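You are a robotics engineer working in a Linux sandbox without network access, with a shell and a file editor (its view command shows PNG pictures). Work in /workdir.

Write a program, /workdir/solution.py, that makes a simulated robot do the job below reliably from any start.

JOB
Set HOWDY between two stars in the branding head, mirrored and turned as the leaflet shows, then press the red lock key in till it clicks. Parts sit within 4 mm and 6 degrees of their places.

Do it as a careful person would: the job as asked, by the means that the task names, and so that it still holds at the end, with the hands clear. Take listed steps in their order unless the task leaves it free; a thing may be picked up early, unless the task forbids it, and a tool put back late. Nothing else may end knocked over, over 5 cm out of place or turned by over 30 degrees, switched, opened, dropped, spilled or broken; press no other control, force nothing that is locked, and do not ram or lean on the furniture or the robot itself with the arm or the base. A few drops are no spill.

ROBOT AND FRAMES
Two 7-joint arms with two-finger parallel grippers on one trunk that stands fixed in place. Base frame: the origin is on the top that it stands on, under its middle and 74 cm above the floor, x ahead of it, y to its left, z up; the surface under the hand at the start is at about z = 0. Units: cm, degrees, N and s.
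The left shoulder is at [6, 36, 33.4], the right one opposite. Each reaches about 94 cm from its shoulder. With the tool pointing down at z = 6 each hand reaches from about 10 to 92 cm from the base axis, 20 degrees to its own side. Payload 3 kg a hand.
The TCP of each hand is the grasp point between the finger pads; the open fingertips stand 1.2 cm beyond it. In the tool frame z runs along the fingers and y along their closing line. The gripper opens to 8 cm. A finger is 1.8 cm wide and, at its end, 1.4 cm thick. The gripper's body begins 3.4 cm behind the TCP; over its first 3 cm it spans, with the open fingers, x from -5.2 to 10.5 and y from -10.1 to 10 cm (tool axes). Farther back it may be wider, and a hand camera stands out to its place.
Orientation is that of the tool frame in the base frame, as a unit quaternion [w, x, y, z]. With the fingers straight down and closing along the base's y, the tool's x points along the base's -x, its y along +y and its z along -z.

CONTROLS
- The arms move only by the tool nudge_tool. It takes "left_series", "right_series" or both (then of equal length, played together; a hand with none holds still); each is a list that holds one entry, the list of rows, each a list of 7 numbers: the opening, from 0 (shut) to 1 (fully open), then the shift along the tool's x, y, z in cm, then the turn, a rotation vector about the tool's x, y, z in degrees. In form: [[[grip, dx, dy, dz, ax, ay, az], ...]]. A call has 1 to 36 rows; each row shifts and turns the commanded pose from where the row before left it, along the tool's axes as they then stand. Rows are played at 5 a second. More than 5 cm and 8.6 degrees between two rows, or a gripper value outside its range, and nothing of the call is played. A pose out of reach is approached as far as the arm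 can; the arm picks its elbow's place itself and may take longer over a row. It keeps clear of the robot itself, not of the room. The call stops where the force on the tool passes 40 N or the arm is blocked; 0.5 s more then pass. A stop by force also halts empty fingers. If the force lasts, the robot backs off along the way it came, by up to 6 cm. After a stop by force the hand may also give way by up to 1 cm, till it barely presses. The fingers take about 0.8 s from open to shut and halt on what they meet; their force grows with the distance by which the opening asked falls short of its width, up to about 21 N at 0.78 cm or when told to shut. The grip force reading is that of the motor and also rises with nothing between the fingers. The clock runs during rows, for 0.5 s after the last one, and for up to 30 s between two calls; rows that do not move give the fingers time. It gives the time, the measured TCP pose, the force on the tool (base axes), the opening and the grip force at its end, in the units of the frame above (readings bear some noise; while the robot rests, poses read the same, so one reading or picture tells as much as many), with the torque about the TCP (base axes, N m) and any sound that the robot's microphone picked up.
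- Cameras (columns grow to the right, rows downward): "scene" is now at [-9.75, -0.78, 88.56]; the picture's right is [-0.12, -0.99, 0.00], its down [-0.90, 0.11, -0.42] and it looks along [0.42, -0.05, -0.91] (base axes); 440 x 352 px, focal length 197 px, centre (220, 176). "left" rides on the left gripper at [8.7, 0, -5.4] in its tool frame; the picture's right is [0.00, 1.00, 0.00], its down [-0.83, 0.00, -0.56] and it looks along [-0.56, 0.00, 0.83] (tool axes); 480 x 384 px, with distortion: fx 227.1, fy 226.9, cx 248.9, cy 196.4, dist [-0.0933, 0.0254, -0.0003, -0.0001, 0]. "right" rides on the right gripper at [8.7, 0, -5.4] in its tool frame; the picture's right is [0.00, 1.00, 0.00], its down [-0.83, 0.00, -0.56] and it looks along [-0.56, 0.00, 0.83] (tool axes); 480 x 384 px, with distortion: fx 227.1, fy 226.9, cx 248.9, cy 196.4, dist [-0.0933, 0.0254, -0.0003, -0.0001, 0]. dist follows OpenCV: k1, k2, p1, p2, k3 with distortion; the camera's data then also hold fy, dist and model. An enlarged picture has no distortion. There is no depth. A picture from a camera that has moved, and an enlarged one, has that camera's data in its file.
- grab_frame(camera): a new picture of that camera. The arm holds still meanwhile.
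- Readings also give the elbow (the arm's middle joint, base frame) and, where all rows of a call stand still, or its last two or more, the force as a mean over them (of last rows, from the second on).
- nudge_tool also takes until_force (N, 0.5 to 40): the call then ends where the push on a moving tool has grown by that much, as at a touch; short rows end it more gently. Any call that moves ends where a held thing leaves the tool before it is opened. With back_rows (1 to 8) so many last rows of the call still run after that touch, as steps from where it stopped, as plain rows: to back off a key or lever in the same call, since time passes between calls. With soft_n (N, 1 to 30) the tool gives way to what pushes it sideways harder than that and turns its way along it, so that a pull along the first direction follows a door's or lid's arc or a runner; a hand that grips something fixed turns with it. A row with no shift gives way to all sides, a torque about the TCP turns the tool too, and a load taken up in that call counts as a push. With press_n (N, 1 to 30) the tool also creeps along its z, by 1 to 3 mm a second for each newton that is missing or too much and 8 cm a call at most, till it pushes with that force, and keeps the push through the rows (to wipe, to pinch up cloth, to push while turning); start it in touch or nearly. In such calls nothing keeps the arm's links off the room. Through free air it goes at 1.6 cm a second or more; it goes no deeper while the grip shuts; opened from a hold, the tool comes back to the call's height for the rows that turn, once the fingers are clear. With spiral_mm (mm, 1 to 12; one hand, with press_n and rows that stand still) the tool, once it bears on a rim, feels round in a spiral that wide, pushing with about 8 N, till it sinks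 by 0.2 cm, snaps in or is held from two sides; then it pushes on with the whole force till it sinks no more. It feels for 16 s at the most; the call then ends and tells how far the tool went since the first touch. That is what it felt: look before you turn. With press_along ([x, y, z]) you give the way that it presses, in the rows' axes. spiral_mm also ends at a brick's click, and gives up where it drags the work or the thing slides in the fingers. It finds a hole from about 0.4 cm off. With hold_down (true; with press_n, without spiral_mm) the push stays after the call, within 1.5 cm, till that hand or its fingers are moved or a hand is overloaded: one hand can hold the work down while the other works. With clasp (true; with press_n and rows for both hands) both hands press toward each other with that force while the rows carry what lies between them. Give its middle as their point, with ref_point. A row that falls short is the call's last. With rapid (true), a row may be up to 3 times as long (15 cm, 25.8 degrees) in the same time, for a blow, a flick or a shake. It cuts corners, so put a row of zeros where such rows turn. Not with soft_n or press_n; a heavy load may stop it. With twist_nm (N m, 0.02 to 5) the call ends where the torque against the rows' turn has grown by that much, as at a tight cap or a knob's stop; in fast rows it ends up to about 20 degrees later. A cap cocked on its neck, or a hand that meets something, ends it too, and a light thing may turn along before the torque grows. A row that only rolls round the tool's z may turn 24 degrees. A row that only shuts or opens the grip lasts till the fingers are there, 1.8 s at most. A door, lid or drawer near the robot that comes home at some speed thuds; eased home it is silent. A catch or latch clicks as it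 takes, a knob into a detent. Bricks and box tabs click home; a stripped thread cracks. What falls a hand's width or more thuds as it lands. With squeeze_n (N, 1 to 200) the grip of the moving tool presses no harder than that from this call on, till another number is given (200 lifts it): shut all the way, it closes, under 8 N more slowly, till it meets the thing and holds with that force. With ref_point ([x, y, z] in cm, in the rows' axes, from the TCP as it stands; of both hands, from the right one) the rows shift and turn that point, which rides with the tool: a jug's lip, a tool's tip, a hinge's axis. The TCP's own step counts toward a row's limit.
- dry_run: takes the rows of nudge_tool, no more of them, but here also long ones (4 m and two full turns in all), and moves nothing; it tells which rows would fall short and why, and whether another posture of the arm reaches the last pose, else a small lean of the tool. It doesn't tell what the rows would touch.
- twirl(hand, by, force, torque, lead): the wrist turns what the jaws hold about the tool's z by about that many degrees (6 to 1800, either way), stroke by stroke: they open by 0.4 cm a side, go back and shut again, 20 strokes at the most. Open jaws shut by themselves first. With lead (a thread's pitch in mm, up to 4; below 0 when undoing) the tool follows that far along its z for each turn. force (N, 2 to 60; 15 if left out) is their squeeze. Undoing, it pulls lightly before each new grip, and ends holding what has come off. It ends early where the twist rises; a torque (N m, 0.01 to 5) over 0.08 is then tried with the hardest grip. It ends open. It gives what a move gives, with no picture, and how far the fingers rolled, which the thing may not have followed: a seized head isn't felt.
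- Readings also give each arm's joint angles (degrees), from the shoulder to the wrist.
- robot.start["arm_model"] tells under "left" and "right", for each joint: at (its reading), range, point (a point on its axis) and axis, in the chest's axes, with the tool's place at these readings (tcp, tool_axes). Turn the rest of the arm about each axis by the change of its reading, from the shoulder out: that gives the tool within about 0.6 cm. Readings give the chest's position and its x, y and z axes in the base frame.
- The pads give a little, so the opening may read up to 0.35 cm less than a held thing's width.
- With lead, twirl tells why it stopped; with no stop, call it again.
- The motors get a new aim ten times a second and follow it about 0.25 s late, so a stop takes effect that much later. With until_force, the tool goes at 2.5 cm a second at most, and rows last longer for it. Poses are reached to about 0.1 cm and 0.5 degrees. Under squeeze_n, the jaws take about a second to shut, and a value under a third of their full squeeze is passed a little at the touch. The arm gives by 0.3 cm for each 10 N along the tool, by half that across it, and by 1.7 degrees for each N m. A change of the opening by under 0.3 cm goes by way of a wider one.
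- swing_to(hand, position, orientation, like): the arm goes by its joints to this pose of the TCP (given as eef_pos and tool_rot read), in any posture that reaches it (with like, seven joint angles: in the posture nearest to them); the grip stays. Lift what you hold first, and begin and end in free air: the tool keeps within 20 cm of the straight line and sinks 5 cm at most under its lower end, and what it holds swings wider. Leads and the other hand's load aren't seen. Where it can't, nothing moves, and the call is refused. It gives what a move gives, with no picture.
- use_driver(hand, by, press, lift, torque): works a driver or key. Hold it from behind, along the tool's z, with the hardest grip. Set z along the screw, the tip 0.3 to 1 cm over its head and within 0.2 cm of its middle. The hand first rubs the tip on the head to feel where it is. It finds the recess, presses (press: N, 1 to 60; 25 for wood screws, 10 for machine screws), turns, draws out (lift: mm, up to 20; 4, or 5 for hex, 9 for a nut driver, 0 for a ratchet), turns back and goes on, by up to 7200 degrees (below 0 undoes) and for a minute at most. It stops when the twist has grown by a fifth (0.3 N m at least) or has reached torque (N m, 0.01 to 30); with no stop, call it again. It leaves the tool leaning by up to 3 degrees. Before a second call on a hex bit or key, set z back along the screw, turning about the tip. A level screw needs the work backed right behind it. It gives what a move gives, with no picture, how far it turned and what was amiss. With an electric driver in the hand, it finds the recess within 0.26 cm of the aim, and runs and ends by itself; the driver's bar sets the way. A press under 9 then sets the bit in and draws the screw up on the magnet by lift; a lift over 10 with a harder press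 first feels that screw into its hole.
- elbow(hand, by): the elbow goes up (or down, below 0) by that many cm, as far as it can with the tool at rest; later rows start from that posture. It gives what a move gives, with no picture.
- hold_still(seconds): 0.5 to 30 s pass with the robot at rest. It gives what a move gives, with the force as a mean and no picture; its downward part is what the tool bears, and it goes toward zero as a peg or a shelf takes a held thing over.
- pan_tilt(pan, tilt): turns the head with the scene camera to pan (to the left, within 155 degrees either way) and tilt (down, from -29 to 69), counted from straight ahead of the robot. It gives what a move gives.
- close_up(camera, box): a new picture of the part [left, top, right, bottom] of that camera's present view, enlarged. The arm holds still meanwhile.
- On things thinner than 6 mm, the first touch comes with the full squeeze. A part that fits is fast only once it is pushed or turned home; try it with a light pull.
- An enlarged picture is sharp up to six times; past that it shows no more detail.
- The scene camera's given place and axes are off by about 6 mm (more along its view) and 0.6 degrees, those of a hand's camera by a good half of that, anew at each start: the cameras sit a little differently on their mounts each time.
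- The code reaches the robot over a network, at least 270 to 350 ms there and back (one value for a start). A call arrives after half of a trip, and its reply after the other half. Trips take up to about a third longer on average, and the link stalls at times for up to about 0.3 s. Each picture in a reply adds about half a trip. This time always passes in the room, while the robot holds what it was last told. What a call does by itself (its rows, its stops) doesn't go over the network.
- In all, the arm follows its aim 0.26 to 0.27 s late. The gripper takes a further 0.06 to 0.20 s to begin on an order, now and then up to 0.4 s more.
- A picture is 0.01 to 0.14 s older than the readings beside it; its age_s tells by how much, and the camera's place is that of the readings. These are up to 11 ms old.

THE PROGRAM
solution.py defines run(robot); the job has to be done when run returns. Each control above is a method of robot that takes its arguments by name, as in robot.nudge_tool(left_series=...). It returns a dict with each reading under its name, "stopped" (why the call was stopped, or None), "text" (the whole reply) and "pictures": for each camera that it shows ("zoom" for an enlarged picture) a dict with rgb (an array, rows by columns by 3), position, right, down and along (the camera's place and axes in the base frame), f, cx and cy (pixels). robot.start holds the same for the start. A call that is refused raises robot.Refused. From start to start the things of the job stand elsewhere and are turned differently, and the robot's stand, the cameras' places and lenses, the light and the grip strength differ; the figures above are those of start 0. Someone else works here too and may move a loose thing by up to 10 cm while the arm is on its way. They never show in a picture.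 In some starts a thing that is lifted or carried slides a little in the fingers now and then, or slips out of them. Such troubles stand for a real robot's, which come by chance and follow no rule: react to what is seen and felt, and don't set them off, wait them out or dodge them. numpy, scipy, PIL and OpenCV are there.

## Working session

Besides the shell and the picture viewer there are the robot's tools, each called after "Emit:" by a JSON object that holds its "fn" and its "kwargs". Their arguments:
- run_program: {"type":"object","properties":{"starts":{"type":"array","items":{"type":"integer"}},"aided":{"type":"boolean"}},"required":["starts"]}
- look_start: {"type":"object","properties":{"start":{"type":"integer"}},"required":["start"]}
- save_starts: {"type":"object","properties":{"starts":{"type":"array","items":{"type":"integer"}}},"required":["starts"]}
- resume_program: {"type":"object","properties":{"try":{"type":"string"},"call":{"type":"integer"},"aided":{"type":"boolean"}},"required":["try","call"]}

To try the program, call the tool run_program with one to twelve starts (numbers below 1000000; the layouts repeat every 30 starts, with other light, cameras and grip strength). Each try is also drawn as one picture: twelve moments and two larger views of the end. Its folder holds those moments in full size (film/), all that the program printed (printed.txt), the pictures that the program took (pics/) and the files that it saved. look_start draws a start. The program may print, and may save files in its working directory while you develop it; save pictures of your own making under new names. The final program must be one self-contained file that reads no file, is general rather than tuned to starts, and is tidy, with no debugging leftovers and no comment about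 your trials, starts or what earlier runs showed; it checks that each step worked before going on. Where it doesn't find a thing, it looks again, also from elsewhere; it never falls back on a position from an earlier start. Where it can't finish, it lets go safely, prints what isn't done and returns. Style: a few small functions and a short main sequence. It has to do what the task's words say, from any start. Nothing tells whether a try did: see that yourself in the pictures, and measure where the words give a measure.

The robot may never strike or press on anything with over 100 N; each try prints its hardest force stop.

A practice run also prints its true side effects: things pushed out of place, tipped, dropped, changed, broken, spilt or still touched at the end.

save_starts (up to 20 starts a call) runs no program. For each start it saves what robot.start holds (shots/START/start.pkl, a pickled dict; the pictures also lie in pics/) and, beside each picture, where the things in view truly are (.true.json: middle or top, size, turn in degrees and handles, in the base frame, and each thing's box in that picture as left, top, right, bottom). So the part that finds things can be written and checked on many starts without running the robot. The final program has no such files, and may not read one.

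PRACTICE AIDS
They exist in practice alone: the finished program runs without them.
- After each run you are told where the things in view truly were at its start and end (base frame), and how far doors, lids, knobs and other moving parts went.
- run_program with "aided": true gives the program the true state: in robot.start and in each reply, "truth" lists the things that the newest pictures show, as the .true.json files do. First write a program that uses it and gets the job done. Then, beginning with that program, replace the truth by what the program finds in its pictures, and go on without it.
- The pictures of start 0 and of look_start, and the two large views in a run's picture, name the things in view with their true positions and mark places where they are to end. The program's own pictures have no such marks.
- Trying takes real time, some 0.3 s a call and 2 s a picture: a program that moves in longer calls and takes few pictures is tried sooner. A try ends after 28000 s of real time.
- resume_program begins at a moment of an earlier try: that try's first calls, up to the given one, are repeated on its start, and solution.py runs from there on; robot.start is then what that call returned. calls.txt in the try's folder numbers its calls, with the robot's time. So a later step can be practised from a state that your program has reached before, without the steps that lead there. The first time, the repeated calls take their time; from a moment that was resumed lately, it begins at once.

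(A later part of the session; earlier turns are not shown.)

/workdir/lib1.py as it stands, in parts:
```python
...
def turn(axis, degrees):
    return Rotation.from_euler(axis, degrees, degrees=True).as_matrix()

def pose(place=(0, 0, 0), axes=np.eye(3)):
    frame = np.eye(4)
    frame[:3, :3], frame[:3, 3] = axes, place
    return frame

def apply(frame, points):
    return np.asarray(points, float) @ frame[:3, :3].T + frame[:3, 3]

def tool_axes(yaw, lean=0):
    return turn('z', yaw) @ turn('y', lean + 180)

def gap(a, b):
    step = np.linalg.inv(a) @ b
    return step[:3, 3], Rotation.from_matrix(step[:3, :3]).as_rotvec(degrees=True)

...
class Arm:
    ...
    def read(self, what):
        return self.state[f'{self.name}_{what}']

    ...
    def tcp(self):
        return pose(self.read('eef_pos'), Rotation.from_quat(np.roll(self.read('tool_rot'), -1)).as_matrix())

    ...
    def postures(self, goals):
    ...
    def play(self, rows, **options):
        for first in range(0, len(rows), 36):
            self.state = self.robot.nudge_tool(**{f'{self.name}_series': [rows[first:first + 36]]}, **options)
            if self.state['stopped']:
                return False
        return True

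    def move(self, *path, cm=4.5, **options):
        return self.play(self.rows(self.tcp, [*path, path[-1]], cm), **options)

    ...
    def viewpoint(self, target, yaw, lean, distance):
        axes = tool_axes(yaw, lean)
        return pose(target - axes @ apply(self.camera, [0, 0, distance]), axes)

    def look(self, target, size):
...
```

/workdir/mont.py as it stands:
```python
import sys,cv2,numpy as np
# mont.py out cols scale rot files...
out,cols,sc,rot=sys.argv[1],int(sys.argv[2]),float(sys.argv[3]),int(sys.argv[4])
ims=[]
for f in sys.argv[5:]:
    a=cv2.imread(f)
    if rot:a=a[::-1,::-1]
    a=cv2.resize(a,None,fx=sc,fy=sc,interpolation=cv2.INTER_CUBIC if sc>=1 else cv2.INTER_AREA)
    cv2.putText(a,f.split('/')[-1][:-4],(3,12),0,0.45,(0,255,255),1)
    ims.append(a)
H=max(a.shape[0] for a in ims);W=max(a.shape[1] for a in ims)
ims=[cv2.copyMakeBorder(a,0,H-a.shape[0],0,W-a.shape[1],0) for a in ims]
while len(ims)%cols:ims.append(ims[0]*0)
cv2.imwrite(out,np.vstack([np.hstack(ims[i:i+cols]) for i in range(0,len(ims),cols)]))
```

View /workdir/pics/a.png

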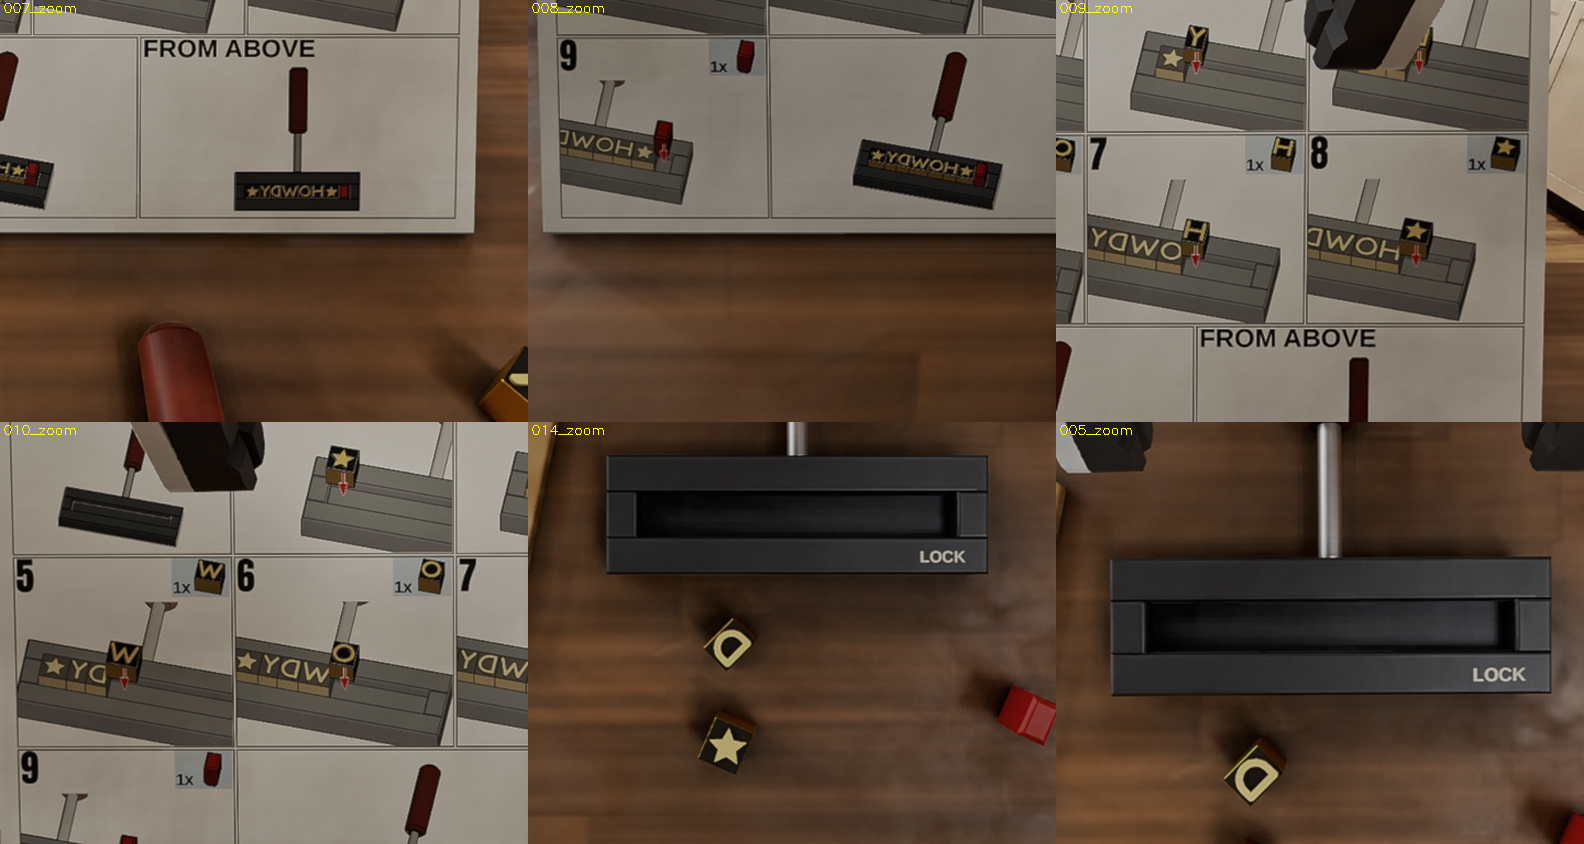

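```bash
cd /workdir && cp solution.py collect_tiles.py && cat > exp1.py <<'EOF'
import pickle
np.set_printoptions(precision=2,suppress=True,linewidth=170)
TR={}
def note(r):
    for t in (r['truth']['things'] if isinstance(r['truth'],dict) else r['truth']):
        k=t['name']
        if k=='star type' or k=='type board': k+=str(int(t['centre'][1]>10))
        TR[k]=t
def quat(R): return np.roll(Rotation.from_matrix(R).as_quat(),1).tolist()
def swing(a,g):
    q,room=a.postures(g)
    a.state=a.robot.swing_to(hand=a.name,position=g[:3,3].tolist(),orientation=quat(g[:3,:3]),like=q[0].tolist())
    if a.state['stopped']: print('STOP',a.state['stopped'])
def rep(a,s):
    print(s,np.array(a.read('eef_pos')),'F',a.read('wrist_force'),'w',a.read('gripper_width'),a.read('grasp_force'),a.state['stopped'],{k:v for k,v in a.state.items() if 'sound' in k or 'hear' in k})
def exact(a,g):
    for i in range(3):
        a.move(g,g)
        if np.linalg.norm(gap(a.tcp,g)[0])<0.04: break
def up(g,h): return pose([0,0,h])@g
def grip(a,w,**o):
    a.opening=w; a.play([[w/8,0,0,0,0,0,0]]*3,**o)
def run(robot):
    note(robot.start)
    L,R=arms=[Arm(robot,h) for h in('left','right')]
    for a in arms:
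        t=a.tcp; t[2,3]=36; a.move(t); swing(a,pose([33,63*a.side,38],tool_axes(20*a.side,10)))
    W=dict(s=2.15,y=1.45,d=1.6,w=2.4,o=1.9,h=1.75,k=1.4)
    x=-7.5
    for name,k,a in[('star type0','s',R),('letter y type','y',R),('letter d type','d',R),('letter w type','w',R),('letter o type','o',R),('letter h type','h',R),('star type1','s',R),('lock key','k',R)]:
        t=TR[name]; h=TR['branding head']
        H=pose(h['centre'][:2]+[0],turn('z',h['yaw']))@pose([0,-7.6,0])
        top=t['foot_top_z'][1]; P=pose(t['centre'][:2]+[top],turn('z',t['yaw']))
        hgt=3.4 if k=='k' else 2.3
        S=H@pose([x+W[k]/2+(0.2 if k!='k' else 0.1),0,1.15+hgt]); x+=W[k]
        off=max(0,1.0-W[k]/2) if k!='k' else 0
        depth=0.75 if k!='k' else 1.2
        best=None
        for flip in (0,180):
            G=pose([off,0,1.23-depth],tool_axes(flip))
            q,room=a.postures([P@G,S@G]); 
            if best is None or room.min()>best[0]: best=room.min(),G,flip
        G=best[1]; print('==',name,best[0],best[2])
        swing(a,up(P@G,12)); grip(a,3.6); a.move(up(P@G,2)); exact(a,P@G); a.look(P[:3,3],6)
        grip(a,0); rep(a,'grip'); a.move(up(P@G,12)); rep(a,'lift'); a.look(a.tcp[:3,3],6)
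        swing(a,up(S@G,12)); exact(a,up(S@G,2.2)); a.look(S[:3,3],10); note(a.reply); rep(a,'hover')
        print('  head',TR['branding head']['centre'],TR['branding head']['yaw'],'want',(S@G)[:3,3])
        a.move(S@G,cm=0.2,until_force=4); rep(a,'down')
        if k!='k':
            a.move(pose(H[:3,0]*-0.3)@a.tcp,cm=0.05,until_force=2.5); rep(a,'slide')
        grip(a,3.0); a.look(S[:3,3],10); a.move(up(a.tcp,3)); 
        if k=='k':
            grip(a,0); a.look(S[:3,3],10)
            for f in (3,8,8,8,8):
                a.move(up(a.tcp,-3 if f==3 else -1),cm=0.15,until_force=f); rep(a,'press'); print(a.state['text'][-200:])
                a.look(S[:3,3],10)
                if 'click' in a.state['text']: break
        a.move(up(a.tcp,9)); a.look(H[:3,3],20); note(a.reply)
        print('  ',[(t['name'],t['centre'],t['yaw'],t['tilt']) for t in (a.reply['truth']['things'] if isinstance(a.reply['truth'],dict) else a.reply['truth']) if t['name'] in (name.rstrip('01'),'branding head')])
    swing(a,a.viewpoint(H[:3,3]+[0,0,3],0,34,22)); a.look(H[:3,3]+[0,0,3],20)
    for x in(-5,0,5): a.look(apply(H,[x,0,3.4]),7)
EOF
cat lib1.py exp1.py > solution.py
```

```text
(no output)
```

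Emit:
{"fn": "run_program", "kwargs": {"starts": [0], "aided": true}}

```text
start 0: the program crashed; ended at 235 s after 151 calls; force stops 0; side effects: none; picture: runs/012_start0/film.png
truly, at the start (base frame, cm): branding head middle [39.6, -2.0, 1.4], turned -90.0 degrees; star type middle [21.0, 1.4, 1.2], turned -24.0 degrees; letter y type middle [48.1, -14.7, 1.2], turned 34.0 degrees; letter w type middle [37.5, -20.9, 2.0], turned -34.0 degrees; letter o type middle [46.4, -20.3, 1.2], turned 174.0 degrees; star type middle [18.9, 20.8, 1.2], turned -105.0 degrees; howdy hat brand leaflet middle [64.4, 3.4, 13.3], turned -90.0 degrees; type board middle [31.4, -25.6, 0.4], turned -95.0 degrees; type board middle [32.8, 19.7, 0.4], turned -102.0 degrees
truly, at the end (base frame, cm): branding head middle [39.6, -2.0, 1.4], turned -90.0 degrees; star type middle [32.0, 4.4, 2.8], turned -90.0 degrees; letter y type middle [32.0, 2.6, 2.8], turned -90.0 degrees; letter d type middle [32.0, 1.1, 2.8], turned -90.0 degrees; letter w type middle [32.0, -0.9, 2.8], turned -90.0 degrees; letter o type middle [32.0, -3.1, 2.8], turned -90.0 degrees; letter h type middle [32.0, -5.0, 2.8], turned -90.0 degrees; star type middle [32.0, -6.9, 2.8], turned -90.0 degrees; lock key middle [22.5, -13.1, 1.7], turned 66.0 degrees; type board middle [31.4, -25.6, 0.4], turned -95.0 degrees; letter e type middle [35.3, 13.9, 2.0], turned -102.0 degrees; letter l type middle [29.3, 20.4, 2.0], turned -102.0 degrees; type board middle [32.8, 19.7, 0.4], turned -102.0 degrees; howdy hat brand leaflet middle [64.4, 3.4, 13.3], turned -90.0 degrees; letter a type middle [37.4, 24.0, 2.0], turned -102.0 degrees; orange barrel bead middle [31.0, 54.0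, 2.0], turned -90.0 degrees
 as much as was asked; the commanded pose now lies on the row's line, as far along as the tool got {}
slide [32.02 -3.21  4.33] F [-0.2, 0.6, -0.5] w 1.95 20.9 stopped in row 3 (right hand): the force on the tool changed by as much as was asked; the commanded pose now lies on the row's line, as far along as the tool got {}
   [('branding head', [39.6, -2.0, 1.4], -90.0, 0), ('letter o type', [32.0, -3.2, 2.8], -90.0, 0)]
== letter h type 20.361322790283225 180
grip [24.81 13.78  3.59] F [-0.2, 0.9, 0.2] w 1.97 20.6 None {}
lift [24.79 13.73 15.69] F [-0.5, 0.3, -0.9] w 1.97 20.9 None {}
hover [32.06 -5.19  6.11] F [-0.2, 0.4, -0.8] w 1.97 21.0 None {}
  head [39.6, -2.0, 1.4] -90.0 want [32.   -5.2   3.93]
down [32.   -5.21  4.36] F [0.0, 0.0, -0.1] w 1.97 21.4 stopped in row 10 (right hand): the force on the tool changed by as much as was asked; the commanded pose now lies on the row's line, as far along as the tool got {}
slide [31.96 -4.99  4.38] F [2.5, -1.1, -0.1] w 1.97 21.0 stopped in row 6 (right hand): the force on the tool changed by as much as was asked; the commanded pose now lies on the row's line, as far along as the tool got {}
   [('branding head', [39.6, -2.0, 1.4], -90.0, 0), ('letter h type', [32.0, -5.0, 2.8], -90.0, 0)]
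== star type1 17.952958247992115 180
grip [18.9  20.76  2.72] F [0.3, -0.4, 0.0] w 1.95 21.3 None {}
lift [18.94 20.84 14.88] F [0.2, -0.7, -0.6] w 1.95 20.7 None {}
hover [32.   -7.    6.12] F [-0.2, 0.1, -1.3] w 1.95 21.3 None {}
  head [39.6, -2.0, 1.4] -90.0 want [32.   -7.03  3.93]
down [32.04 -7.03  4.35] F [-0.1, -0.2, 1.2] w 1.95 21.2 stopped in row 11 (right hand): the force on the tool changed by as much as was asked; the commanded pose now lies on the row's line, as far along as the tool got {}
slide [32.02 -6.93  4.35] F [-1.0, -0.3, -0.5] w 1.95 20.8 stopped in row 4 (right hand): the force on the tool changed by as much as was asked; the commanded pose now lies on the row's line, as far along as the tool got {}
   [('branding head', [39.6, -2.0, 1.4], -90.0, 0), ('star type', [32.0, 4.4, 2.8], -90.0, 0), ('star type', [32.0, -6.9, 2.8], -90.0, 0)]
Traceback (most recent call last):
  File "solution.py", line 176, in run
    t=TR[name]; h=TR['branding head']
      ~~^^^^^^
KeyError: 'lock key'
```

```bash
cd /workdir && cut -c1-210 runs/012_start0/printed.txt | sed 's/stopped in row/SR/; s/the force on the tool changed.*//' | head -50; tail -5 runs/012_start0/calls.txt; ls runs/012_start0/pics/*zoom.png | head -12 > /tmp/l; python3 mont.py pics/a.png 4 0.85 1 $(cat /tmp/l)
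```

```text
== star type0 20.939419841062687 180
grip [21.01  1.43  2.77] F [0.0, 0.2, -0.9] w 1.94 20.9 None {}
lift [21.16  1.31 14.83] F [-0.4, -0.4, -1.2] w 1.94 20.4 None {}
hover [31.99  4.24  6.1 ] F [0.2, 0.3, 0.0] w 1.94 20.6 None {}
  head [39.6, -2.0, 1.4] -90.0 want [32.    4.22  3.93]
down [31.99  4.23  4.38] F [-0.4, 0.0, 0.8] w 1.94 21.7 SR 11 (right hand): 
slide [32.04  4.46  4.37] F [-0.3, -0.6, 0.6] w 1.94 20.9 SR 7 (right hand): 
   [('branding head', [39.6, -2.0, 1.4], -90.0, 0), ('star type', [32.0, 4.4, 2.8], -90.0, 0), ('star type', [18.9, 20.8, 1.2], -105.0, 0)]
== letter y type 21.87839095185518 180
grip [ 48.3  -14.57   2.75] F [0.1, -0.4, -0.1] w 1.94 20.8 None {}
lift [ 48.35 -14.63  14.82] F [0.2, -0.7, -0.8] w 1.94 20.8 None {}
hover [31.92  2.25  6.08] F [0.1, 0.3, -0.6] w 1.94 21.4 None {}
  head [39.6, -2.0, 1.4] -90.0 want [32.    2.15  3.93]
down [32.04  2.15  4.35] F [-0.2, 0.0, 0.1] w 1.94 21.2 SR 11 (right hand): 
slide [32.    2.38  4.34] F [0.8, 0.0, -0.2] w 1.94 21.1 SR 7 (right hand): 
   [('branding head', [39.6, -2.0, 1.4], -90.0, 0), ('letter y type', [32.0, 2.6, 2.8], -90.0, 0)]
== letter d type 23.8500410135062 180
grip [25.63  1.06  2.78] F [-1.0, -0.6, -0.3] w 1.98 21.0 None {}
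lift [25.5   1.08 14.81] F [-0.4, 0.2, -0.4] w 1.98 21.1 None {}
hover [32.03  0.74  6.14] F [-0.3, -0.3, -0.9] w 1.98 20.6 None {}
  head [39.6, -2.0, 1.4] -90.0 want [32.    0.7   3.93]
down [32.01  0.67  4.38] F [0.2, 0.3, 0.0] w 1.98 20.9 SR 11 (right hand): 
slide [32.01  0.84  4.37] F [-1.1, 0.1, 0.3] w 1.98 20.6 SR 6 (right hand): 
   [('branding head', [39.6, -2.0, 1.4], -90.0, 0), ('letter d type', [32.0, 1.1, 2.8], -90.0, 0)]
== letter w type 11.312588813291796 180
grip [ 37.52 -20.89   3.57] F [-0.2, -0.2, 0.8] w 1.94 21.6 None {}
lift [ 37.47 -20.77  15.57] F [0.2, 0.1, 0.2] w 1.94 20.7 None {}
hover [32.02 -1.1   5.99] F [-0.2, -0.2, -0.1] w 1.94 20.9 None {}
  head [39.6, -2.0, 1.4] -90.0 want [32.   -1.1   3.93]
down [32.   -1.03  4.36] F [-1.1, -1.0, 0.4] w 1.94 21.2 SR 11 (right hand): 
slide [32.04 -0.96  4.36] F [-0.4, 0.0, 0.8] w 1.94 21.4 SR 4 (right hand): 
   [('branding head', [39.6, -2.0, 1.4], -90.0, 0), ('letter w type', [32.0, -0.9, 2.8], -90.0, 0)]
== letter o type 22.964617280542228 180
grip [ 46.38 -20.27   2.75] F [0.0, -0.9, -0.2] w 1.94 21.3 None {}
lift [ 46.15 -20.33  14.75] F [-0.5, -0.1, -0.5] w 1.94 21.1 None {}
hover [32.   -3.19  6.09] F [0.4, 0.1, -0.8] w 1.95 21.0 None {}
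  head [39.6, -2.0, 1.4] -90.0 want [32.   -3.3   3.93]
down [32.03 -3.31  4.31] F [-0.3, -0.1, 0.7] w 1.95 21.1 SR 11 (right hand): 
slide [32.02 -3.21  4.33] F [-0.2, 0.6, -0.5] w 1.95 20.9 SR 3 (right hand): 
   [('branding head', [39.6, -2.0, 1.4], -90.0, 0), ('letter o type', [32.0, -3.2, 2.8], -90.0, 0)]
== letter h type 20.361322790283225 180
grip [24.81 13.78  3.59] F [-0.2, 0.9, 0.2] w 1.97 20.6 None {}
lift [24.79 13.73 15.69] F [-0.5, 0.3, -0.9] w 1.97 20.9 None {}
hover [32.06 -5.19  6.11] F [-0.2, 0.4, -0.8] w 1.97 21.0 None {}
  head [39.6, -2.0, 1.4] -90.0 want [32.   -5.2   3.93]
down [32.   -5.21  4.36] F [0.0, 0.0, -0.1] w 1.97 21.4 SR 10 (right hand): 
slide [31.96 -4.99  4.38] F [2.5, -1.1, -0.1] w 1.97 21.0 SR 6 (right hand): 
   [('branding head', [39.6, -2.0, 1.4], -90.0, 0), ('letter h type', [32.0, -5.0, 2.8], -90.0, 0)]
== star type1 17.952958247992115 180
grip [18.9  20.76  2.72] F [0.3, -0.4, 0.0] w 1.95 21.3 None {}
147 231.3 s nudge_tool
148 231.6 s close_up
149 233.1 s nudge_tool
150 234.5 s nudge_tool
151 234.8 s close_up
```

View /workdir/pics/a.png

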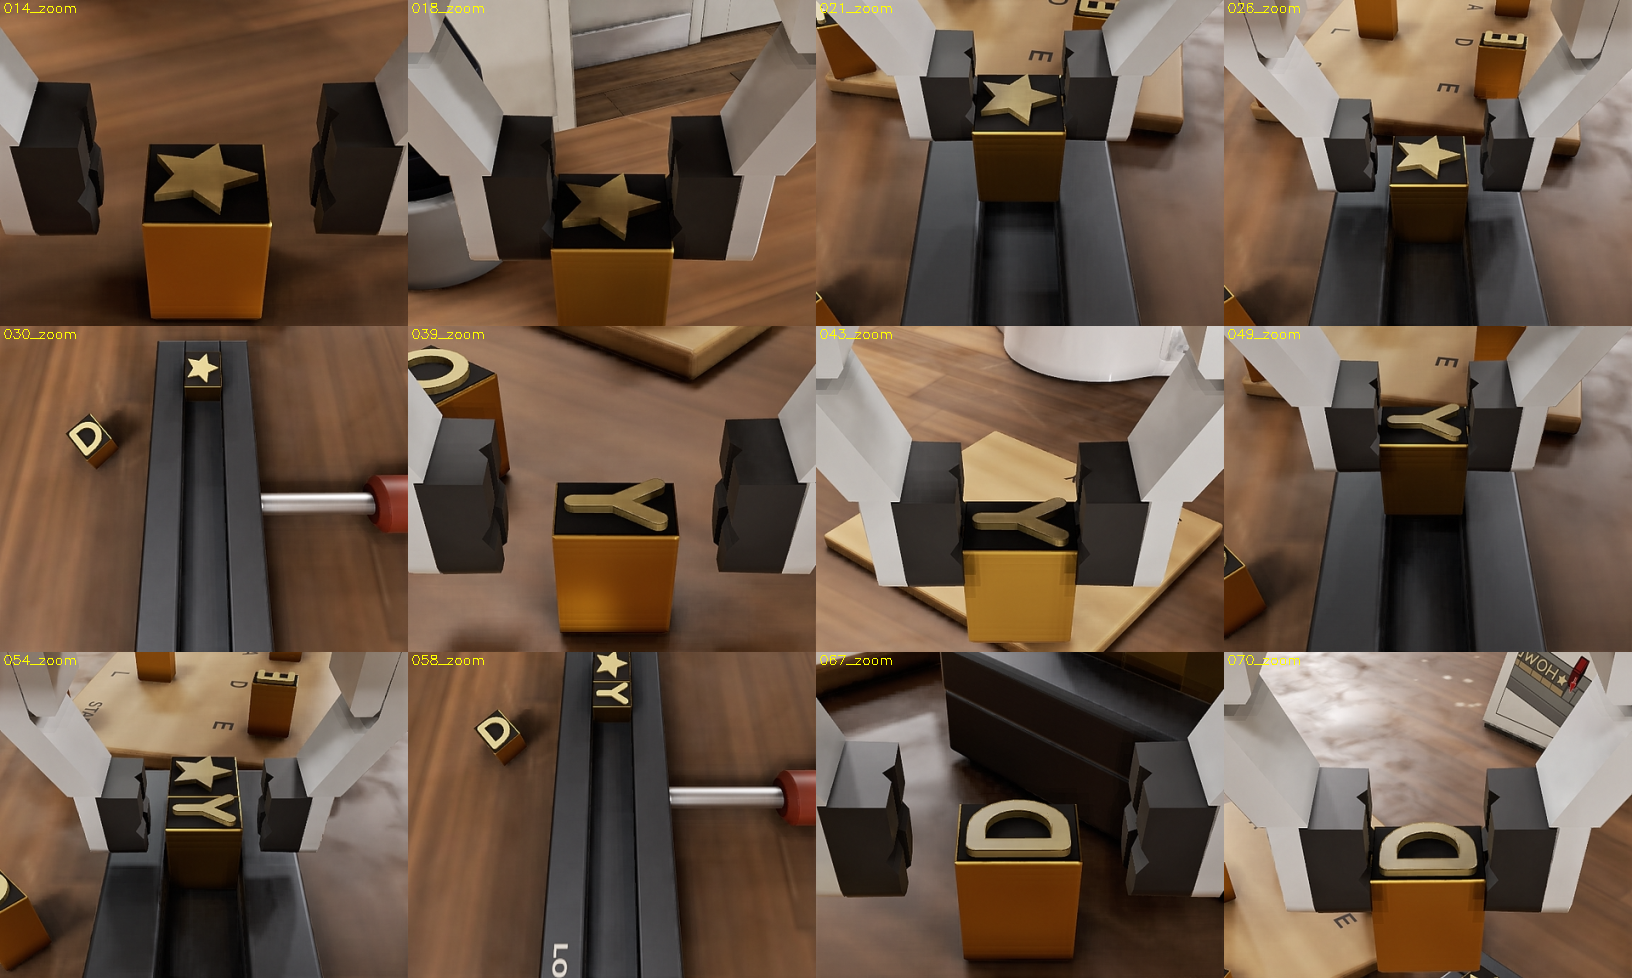

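```bash
cd /workdir && sed -i "s/    note(robot.start)/    note(robot.start); TR['lock key']={'name': 'lock key', 'centre': [22.5, -13.1, 1.7], 'size': [1.4, 2.0, 3.4], 'yaw': 66.0, 'tilt': 0, 'foot_top_z': [0.0, 3.4]}/; s/1.15+hgt/1.55+hgt/; s/depth=0.75 if/depth=1.05 if/" exp1.py && sed -i "s/a.state\['stopped'\],{k:v/(a.state['stopped'] or '')[:20],{k:v/" exp1.py && cat lib1.py exp1.py > solution.py
```

```text
(no output)
```

Emit:
{"fn": "run_program", "kwargs": {"starts": [0], "aided": true}}

```text
start 0: the program ran to its end; ended at 297 s after 192 calls; force stops 0; side effects: none; picture: runs/013_start0/film.png
truly, at the start (base frame, cm): branding head middle [39.6, -2.0, 1.4], turned -90.0 degrees; star type middle [21.0, 1.4, 1.2], turned -24.0 degrees; letter y type middle [48.1, -14.7, 1.2], turned 34.0 degrees; letter w type middle [37.5, -20.9, 2.0], turned -34.0 degrees; letter o type middle [46.4, -20.3, 1.2], turned 174.0 degrees; star type middle [18.9, 20.8, 1.2], turned -105.0 degrees; howdy hat brand leaflet middle [64.4, 3.4, 13.3], turned -90.0 degrees; type board middle [31.4, -25.6, 0.4], turned -95.0 degrees; type board middle [32.8, 19.7, 0.4], turned -102.0 degrees
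truly, at the end (base frame, cm): branding head middle [39.6, -2.0, 1.4], turned -90.0 degrees; star type middle [32.0, 4.4, 2.8], turned -90.0 degrees; letter y type middle [32.0, 2.6, 2.8], turned -90.0 degrees; letter d type middle [32.0, 1.1, 2.8], turned -90.0 degrees; letter w type middle [32.0, -0.9, 2.8], turned -90.0 degrees; letter o type middle [32.0, -3.1, 2.8], turned -90.0 degrees; letter h type middle [32.0, -4.9, 2.8], turned -90.0 degrees; star type middle [32.0, -6.9, 2.8], turned -90.0 degrees; lock key middle [22.5, -13.1, 1.7], turned 66.0 degrees; letter e type middle [35.3, 13.9, 2.0], turned -102.0 degrees; type board middle [32.8, 19.7, 0.4], turned -102.0 degrees; letter l type middle [29.3, 20.4, 2.0], turned -102.0 degrees; type board middle [31.4, -25.6, 0.4], turned -95.0 degrees; howdy hat brand leaflet middle [64.4, 3.4, 13.3], turned -90.0 degrees; letter a type middle [37.4, 24.0, 2.0], turned -102.0 degrees; sample hat pin middle [51.5, 65.5, 11.5], turned -90.0 degrees
ri {}
   [('branding head', [39.6, -2.0, 1.4], -90.0, 0), ('letter h type', [32.0, -4.9, 2.8], -90.0, 0)]
== star type1 17.902672484526704 180
grip [18.91 20.8   2.54] F [0.3, 0.1, -0.2] w 1.97 21.2  {}
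lift [18.96 20.75 14.5 ] F [0.3, -0.2, -0.2] w 1.97 21.2  {}
hover [32.   -7.01  6.25] F [-0.2, -0.3, -1.4] w 1.97 20.7  {}
  head [39.6, -2.0, 1.4] -90.0 want [32.   -7.03  4.03]
down [32.02 -7.01  4.16] F [-0.6, 0.4, -0.2] w 1.97 20.4 stopped in row 13 (r {}
slide [32.02 -6.82  4.15] F [-0.6, -0.5, 0.2] w 1.97 20.9 stopped in row 8 (ri {}
   [('branding head', [39.6, -2.0, 1.4], -90.0, 0), ('star type', [32.0, 4.4, 2.8], -90.0, 0), ('star type', [32.0, -6.8, 2.8], -90.0, 0)]
== lock key 0.46648708521394155 180
grip [ 22.47 -13.11   7.95] F [-0.9, -0.1, 0.6] w 0.0 16.2  {}
lift [ 22.5  -13.09  15.4 ] F [-1.5, 1.1, 0.6] w 0.0 16.4  {}
hover [32.04 -8.69  7.24] F [-0.2, 0.4, 0.0] w 0.0 16.6  {}
  head [39.6, -2.0, 1.4] -90.0 want [32.   -8.7   4.98]
down [32.07 -8.71  5.18] F [-0.1, 0.3, 0.0] w 0.0 16.4 stopped in row 13 (r {}
press [32.11 -8.72  5.15] F [0.0, 0.5, -0.3] w 0.0 16.9 stopped in row 21 (r {}
0, 1.0]]
head pan, tilt: [-7.1, 65.1]
stopped in row 21 (right hand): the force on the tool changed by as much as was asked; the commanded pose now lies on the row's line, as far along as the tool got
press [32.12 -8.71  5.15] F [-0.4, -0.2, 0.3] w 0.0 16.8 stopped in row 4 (ri {}
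.0, 1.0]]
head pan, tilt: [-7.1, 65.1]
stopped in row 4 (right hand): the force on the tool changed by as much as was asked; the commanded pose now lies on the row's line, as far along as the tool got
press [32.12 -8.7   5.15] F [-0.1, 0.2, 0.4] w 0.0 16.0 stopped in row 3 (ri {}
.0, 1.0]]
head pan, tilt: [-7.1, 65.1]
stopped in row 3 (right hand): the force on the tool changed by as much as was asked; the commanded pose now lies on the row's line, as far along as the tool got
press [32.13 -8.68  5.15] F [0.2, -0.8, 1.8] w 0.0 16.7 stopped in row 3 (ri {}
.0, 1.0]]
head pan, tilt: [-7.1, 65.1]
stopped in row 3 (right hand): the force on the tool changed by as much as was asked; the commanded pose now lies on the row's line, as far along as the tool got
press [32.13 -8.72  5.15] F [0.7, -0.9, -0.4] w 0.0 16.1 stopped in row 3 (ri {}
.0, 1.0]]
head pan, tilt: [-7.1, 65.1]
stopped in row 3 (right hand): the force on the tool changed by as much as was asked; the commanded pose now lies on the row's line, as far along as the tool got
   [('branding head', [39.6, -2.0, 1.4], -90.0, 0)]
```

```bash
cd /workdir
python3 - <<'EOF'
import pickle,numpy as np
np.set_printoptions(precision=2,suppress=True,linewidth=150)
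s=pickle.load(open('/workdir/shots/0/start.pkl','rb'))
print(s.keys())
for h in('left','right'):
    m=s['arm_model'][h]
    for k in m: print(h,k,np.array(m[k]).tolist() if k!='x' else '')
for i in range(0,30,3):
    s=pickle.load(open(f'/workdir/shots/{i}/start.pkl','rb')); print(i,s['chest position'],s['arm_model']['left']['point'][0],s['left_eef_pos'],s['right_eef_pos'],s['pictures']['scene']['position'])
EOF
ls runs/005_start0/pics/*zoom.png | tail -6 > /tmp/l;  python3 mont.py pics/a.png 3 1 1 $(cat /tmp/l)
```

```text
dict_keys(['stopped', 'text', 'time', 'left_eef_pos', 'left_tool_rot', 'left_wrist_force', 'left_wrist_torque', 'left_gripper_width', 'left_grasp_force', 'left_joint angles', 'left_elbow', 'right_eef_pos', 'right_tool_rot', 'right_wrist_force', 'right_wrist_torque', 'right_gripper_width', 'right_grasp_force', 'right_joint angles', 'right_elbow', 'chest position', 'chest axes', 'head pan, tilt', 'pictures', 'arm_model'])
left at [18.4, 15.89, 5.36, 107.93, -1.78, 56.27, 24.53]
left range [[-164.0, 164.0], [-99.0, 99.0], [-164.0, 164.0], [6.0, 174.0], [-164.0, 164.0], [-33.0, 179.0], [-209.0, 119.0]]
left point [[6.0, 36.0, 0.0], [6.0, 36.0, 0.0], [14.21, 33.27, 30.4], [21.46, 30.05, 28.15], [54.78, 15.12, 13.68], [54.78, 15.12, 13.68], [62.79, 11.46, 2.98]]
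left axis [[0.0, 0.0, -1.0], [0.3156, 0.9489, 0.0], [-0.2597, 0.0864, -0.9618], [0.3995, 0.9164, -0.0256], [-0.7566, 0.3453, 0.5553], [0.4153, 0.9097, 0.0002], [-0.0001, -0.0002, 1.0]]
left slides [False, False, False, False, False, False, False]
left tcp [62.79, 11.47, -7.02]
left tool_axes [[-1.0, 0.0001, -0.0001], [0.0001, 1.0, 0.0002], [0.0001, 0.0002, -1.0]]
right at [5.47, -20.81, 4.65, 140.39, 1.89, 60.36, 8.88]
right range [[-164.0, 164.0], [-99.0, 99.0], [-164.0, 164.0], [6.0, 174.0], [-164.0, 164.0], [-33.0, 179.0], [-209.0, 119.0]]
right point [[6.0, -36.0, 0.0], [6.0, -36.0, 0.0], [-5.17, -37.07, 29.54], [2.42, -35.67, 32.46], [39.38, -29.62, 20.64], [39.38, -29.62, 20.64], [48.07, -28.26, 9.94]]
right axis [[0.0, 0.0, 1.0], [-0.0954, 0.9954, 0.0], [-0.3536, -0.0339, 0.9348], [-0.1705, 0.9849, -0.0288], [0.8588, 0.1342, -0.4945], [-0.1544, 0.988, 0.0], [0.0, 0.0, -1.0]]
right slides [False, False, False, False, False, False, False]
right tcp [48.07, -28.26, -0.06]
right tool_axes [[-1.0, -0.0001, 0.0], [-0.0001, 1.0, 0.0], [0.0, 0.0, -1.0]]
0 [0.0, -0.0, 33.39] [6.0, 36.0, 0.0] [62.79, 11.47, 26.37] [48.05, -28.26, 33.34] [-9.75 -0.78 88.56]
3 [-0.01, -0.0, 33.41] [6.0, 36.0, 0.0] [42.72, 34.09, 34.31] [54.01, -1.19, 32.84] [-156.56  -68.38  155.29]
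6 [0.0, -0.01, 33.4] [6.0, 36.0, 0.0] [57.24, 17.63, 35.06] [51.36, -39.86, 32.9] [-9.93  1.13 88.46]
9 [-0.01, -0.0, 33.4] [6.0, 36.0, 0.0] [52.06, 12.08, 32.75] [50.21, -42.23, 34.59] [ -55.93 -159.67  129.97]
12 [-0.0, 0.02, 33.42] [6.0, 36.0, 0.0] [49.72, 21.92, 25.53] [50.8, -21.14, 31.42] [-63.17 166.22 136.84]
15 [0.0, -0.01, 33.39] [6.0, 36.0, 0.0] [50.43, 31.26, 30.31] [54.61, -13.57, 33.44] [-9.5   0.25 88.72]
18 [0.01, 0.01, 33.38] [6.0, 36.0, 0.0] [51.18, 6.62, 33.56] [45.73, -51.11, 33.97] [ -28.39 -150.58   70.48]
21 [-0.01, 0.01, 33.42] [6.0, 36.0, 0.0] [59.92, 29.45, 32.78] [49.73, -17.12, 28.96] [-15.71 128.96 123.36]
24 [-0.01, 0.01, 33.39] [6.0, 36.0, 0.0] [56.05, 10.19, 32.36] [48.46, -29.26, 26.3] [-50.47 284.96  80.08]
27 [0.0, -0.01, 33.4] [6.0, 36.0, 0.0] [50.17, 25.76, 29.91] [61.75, -22.22, 26.66] [-133.29 -103.75  101.57]
```

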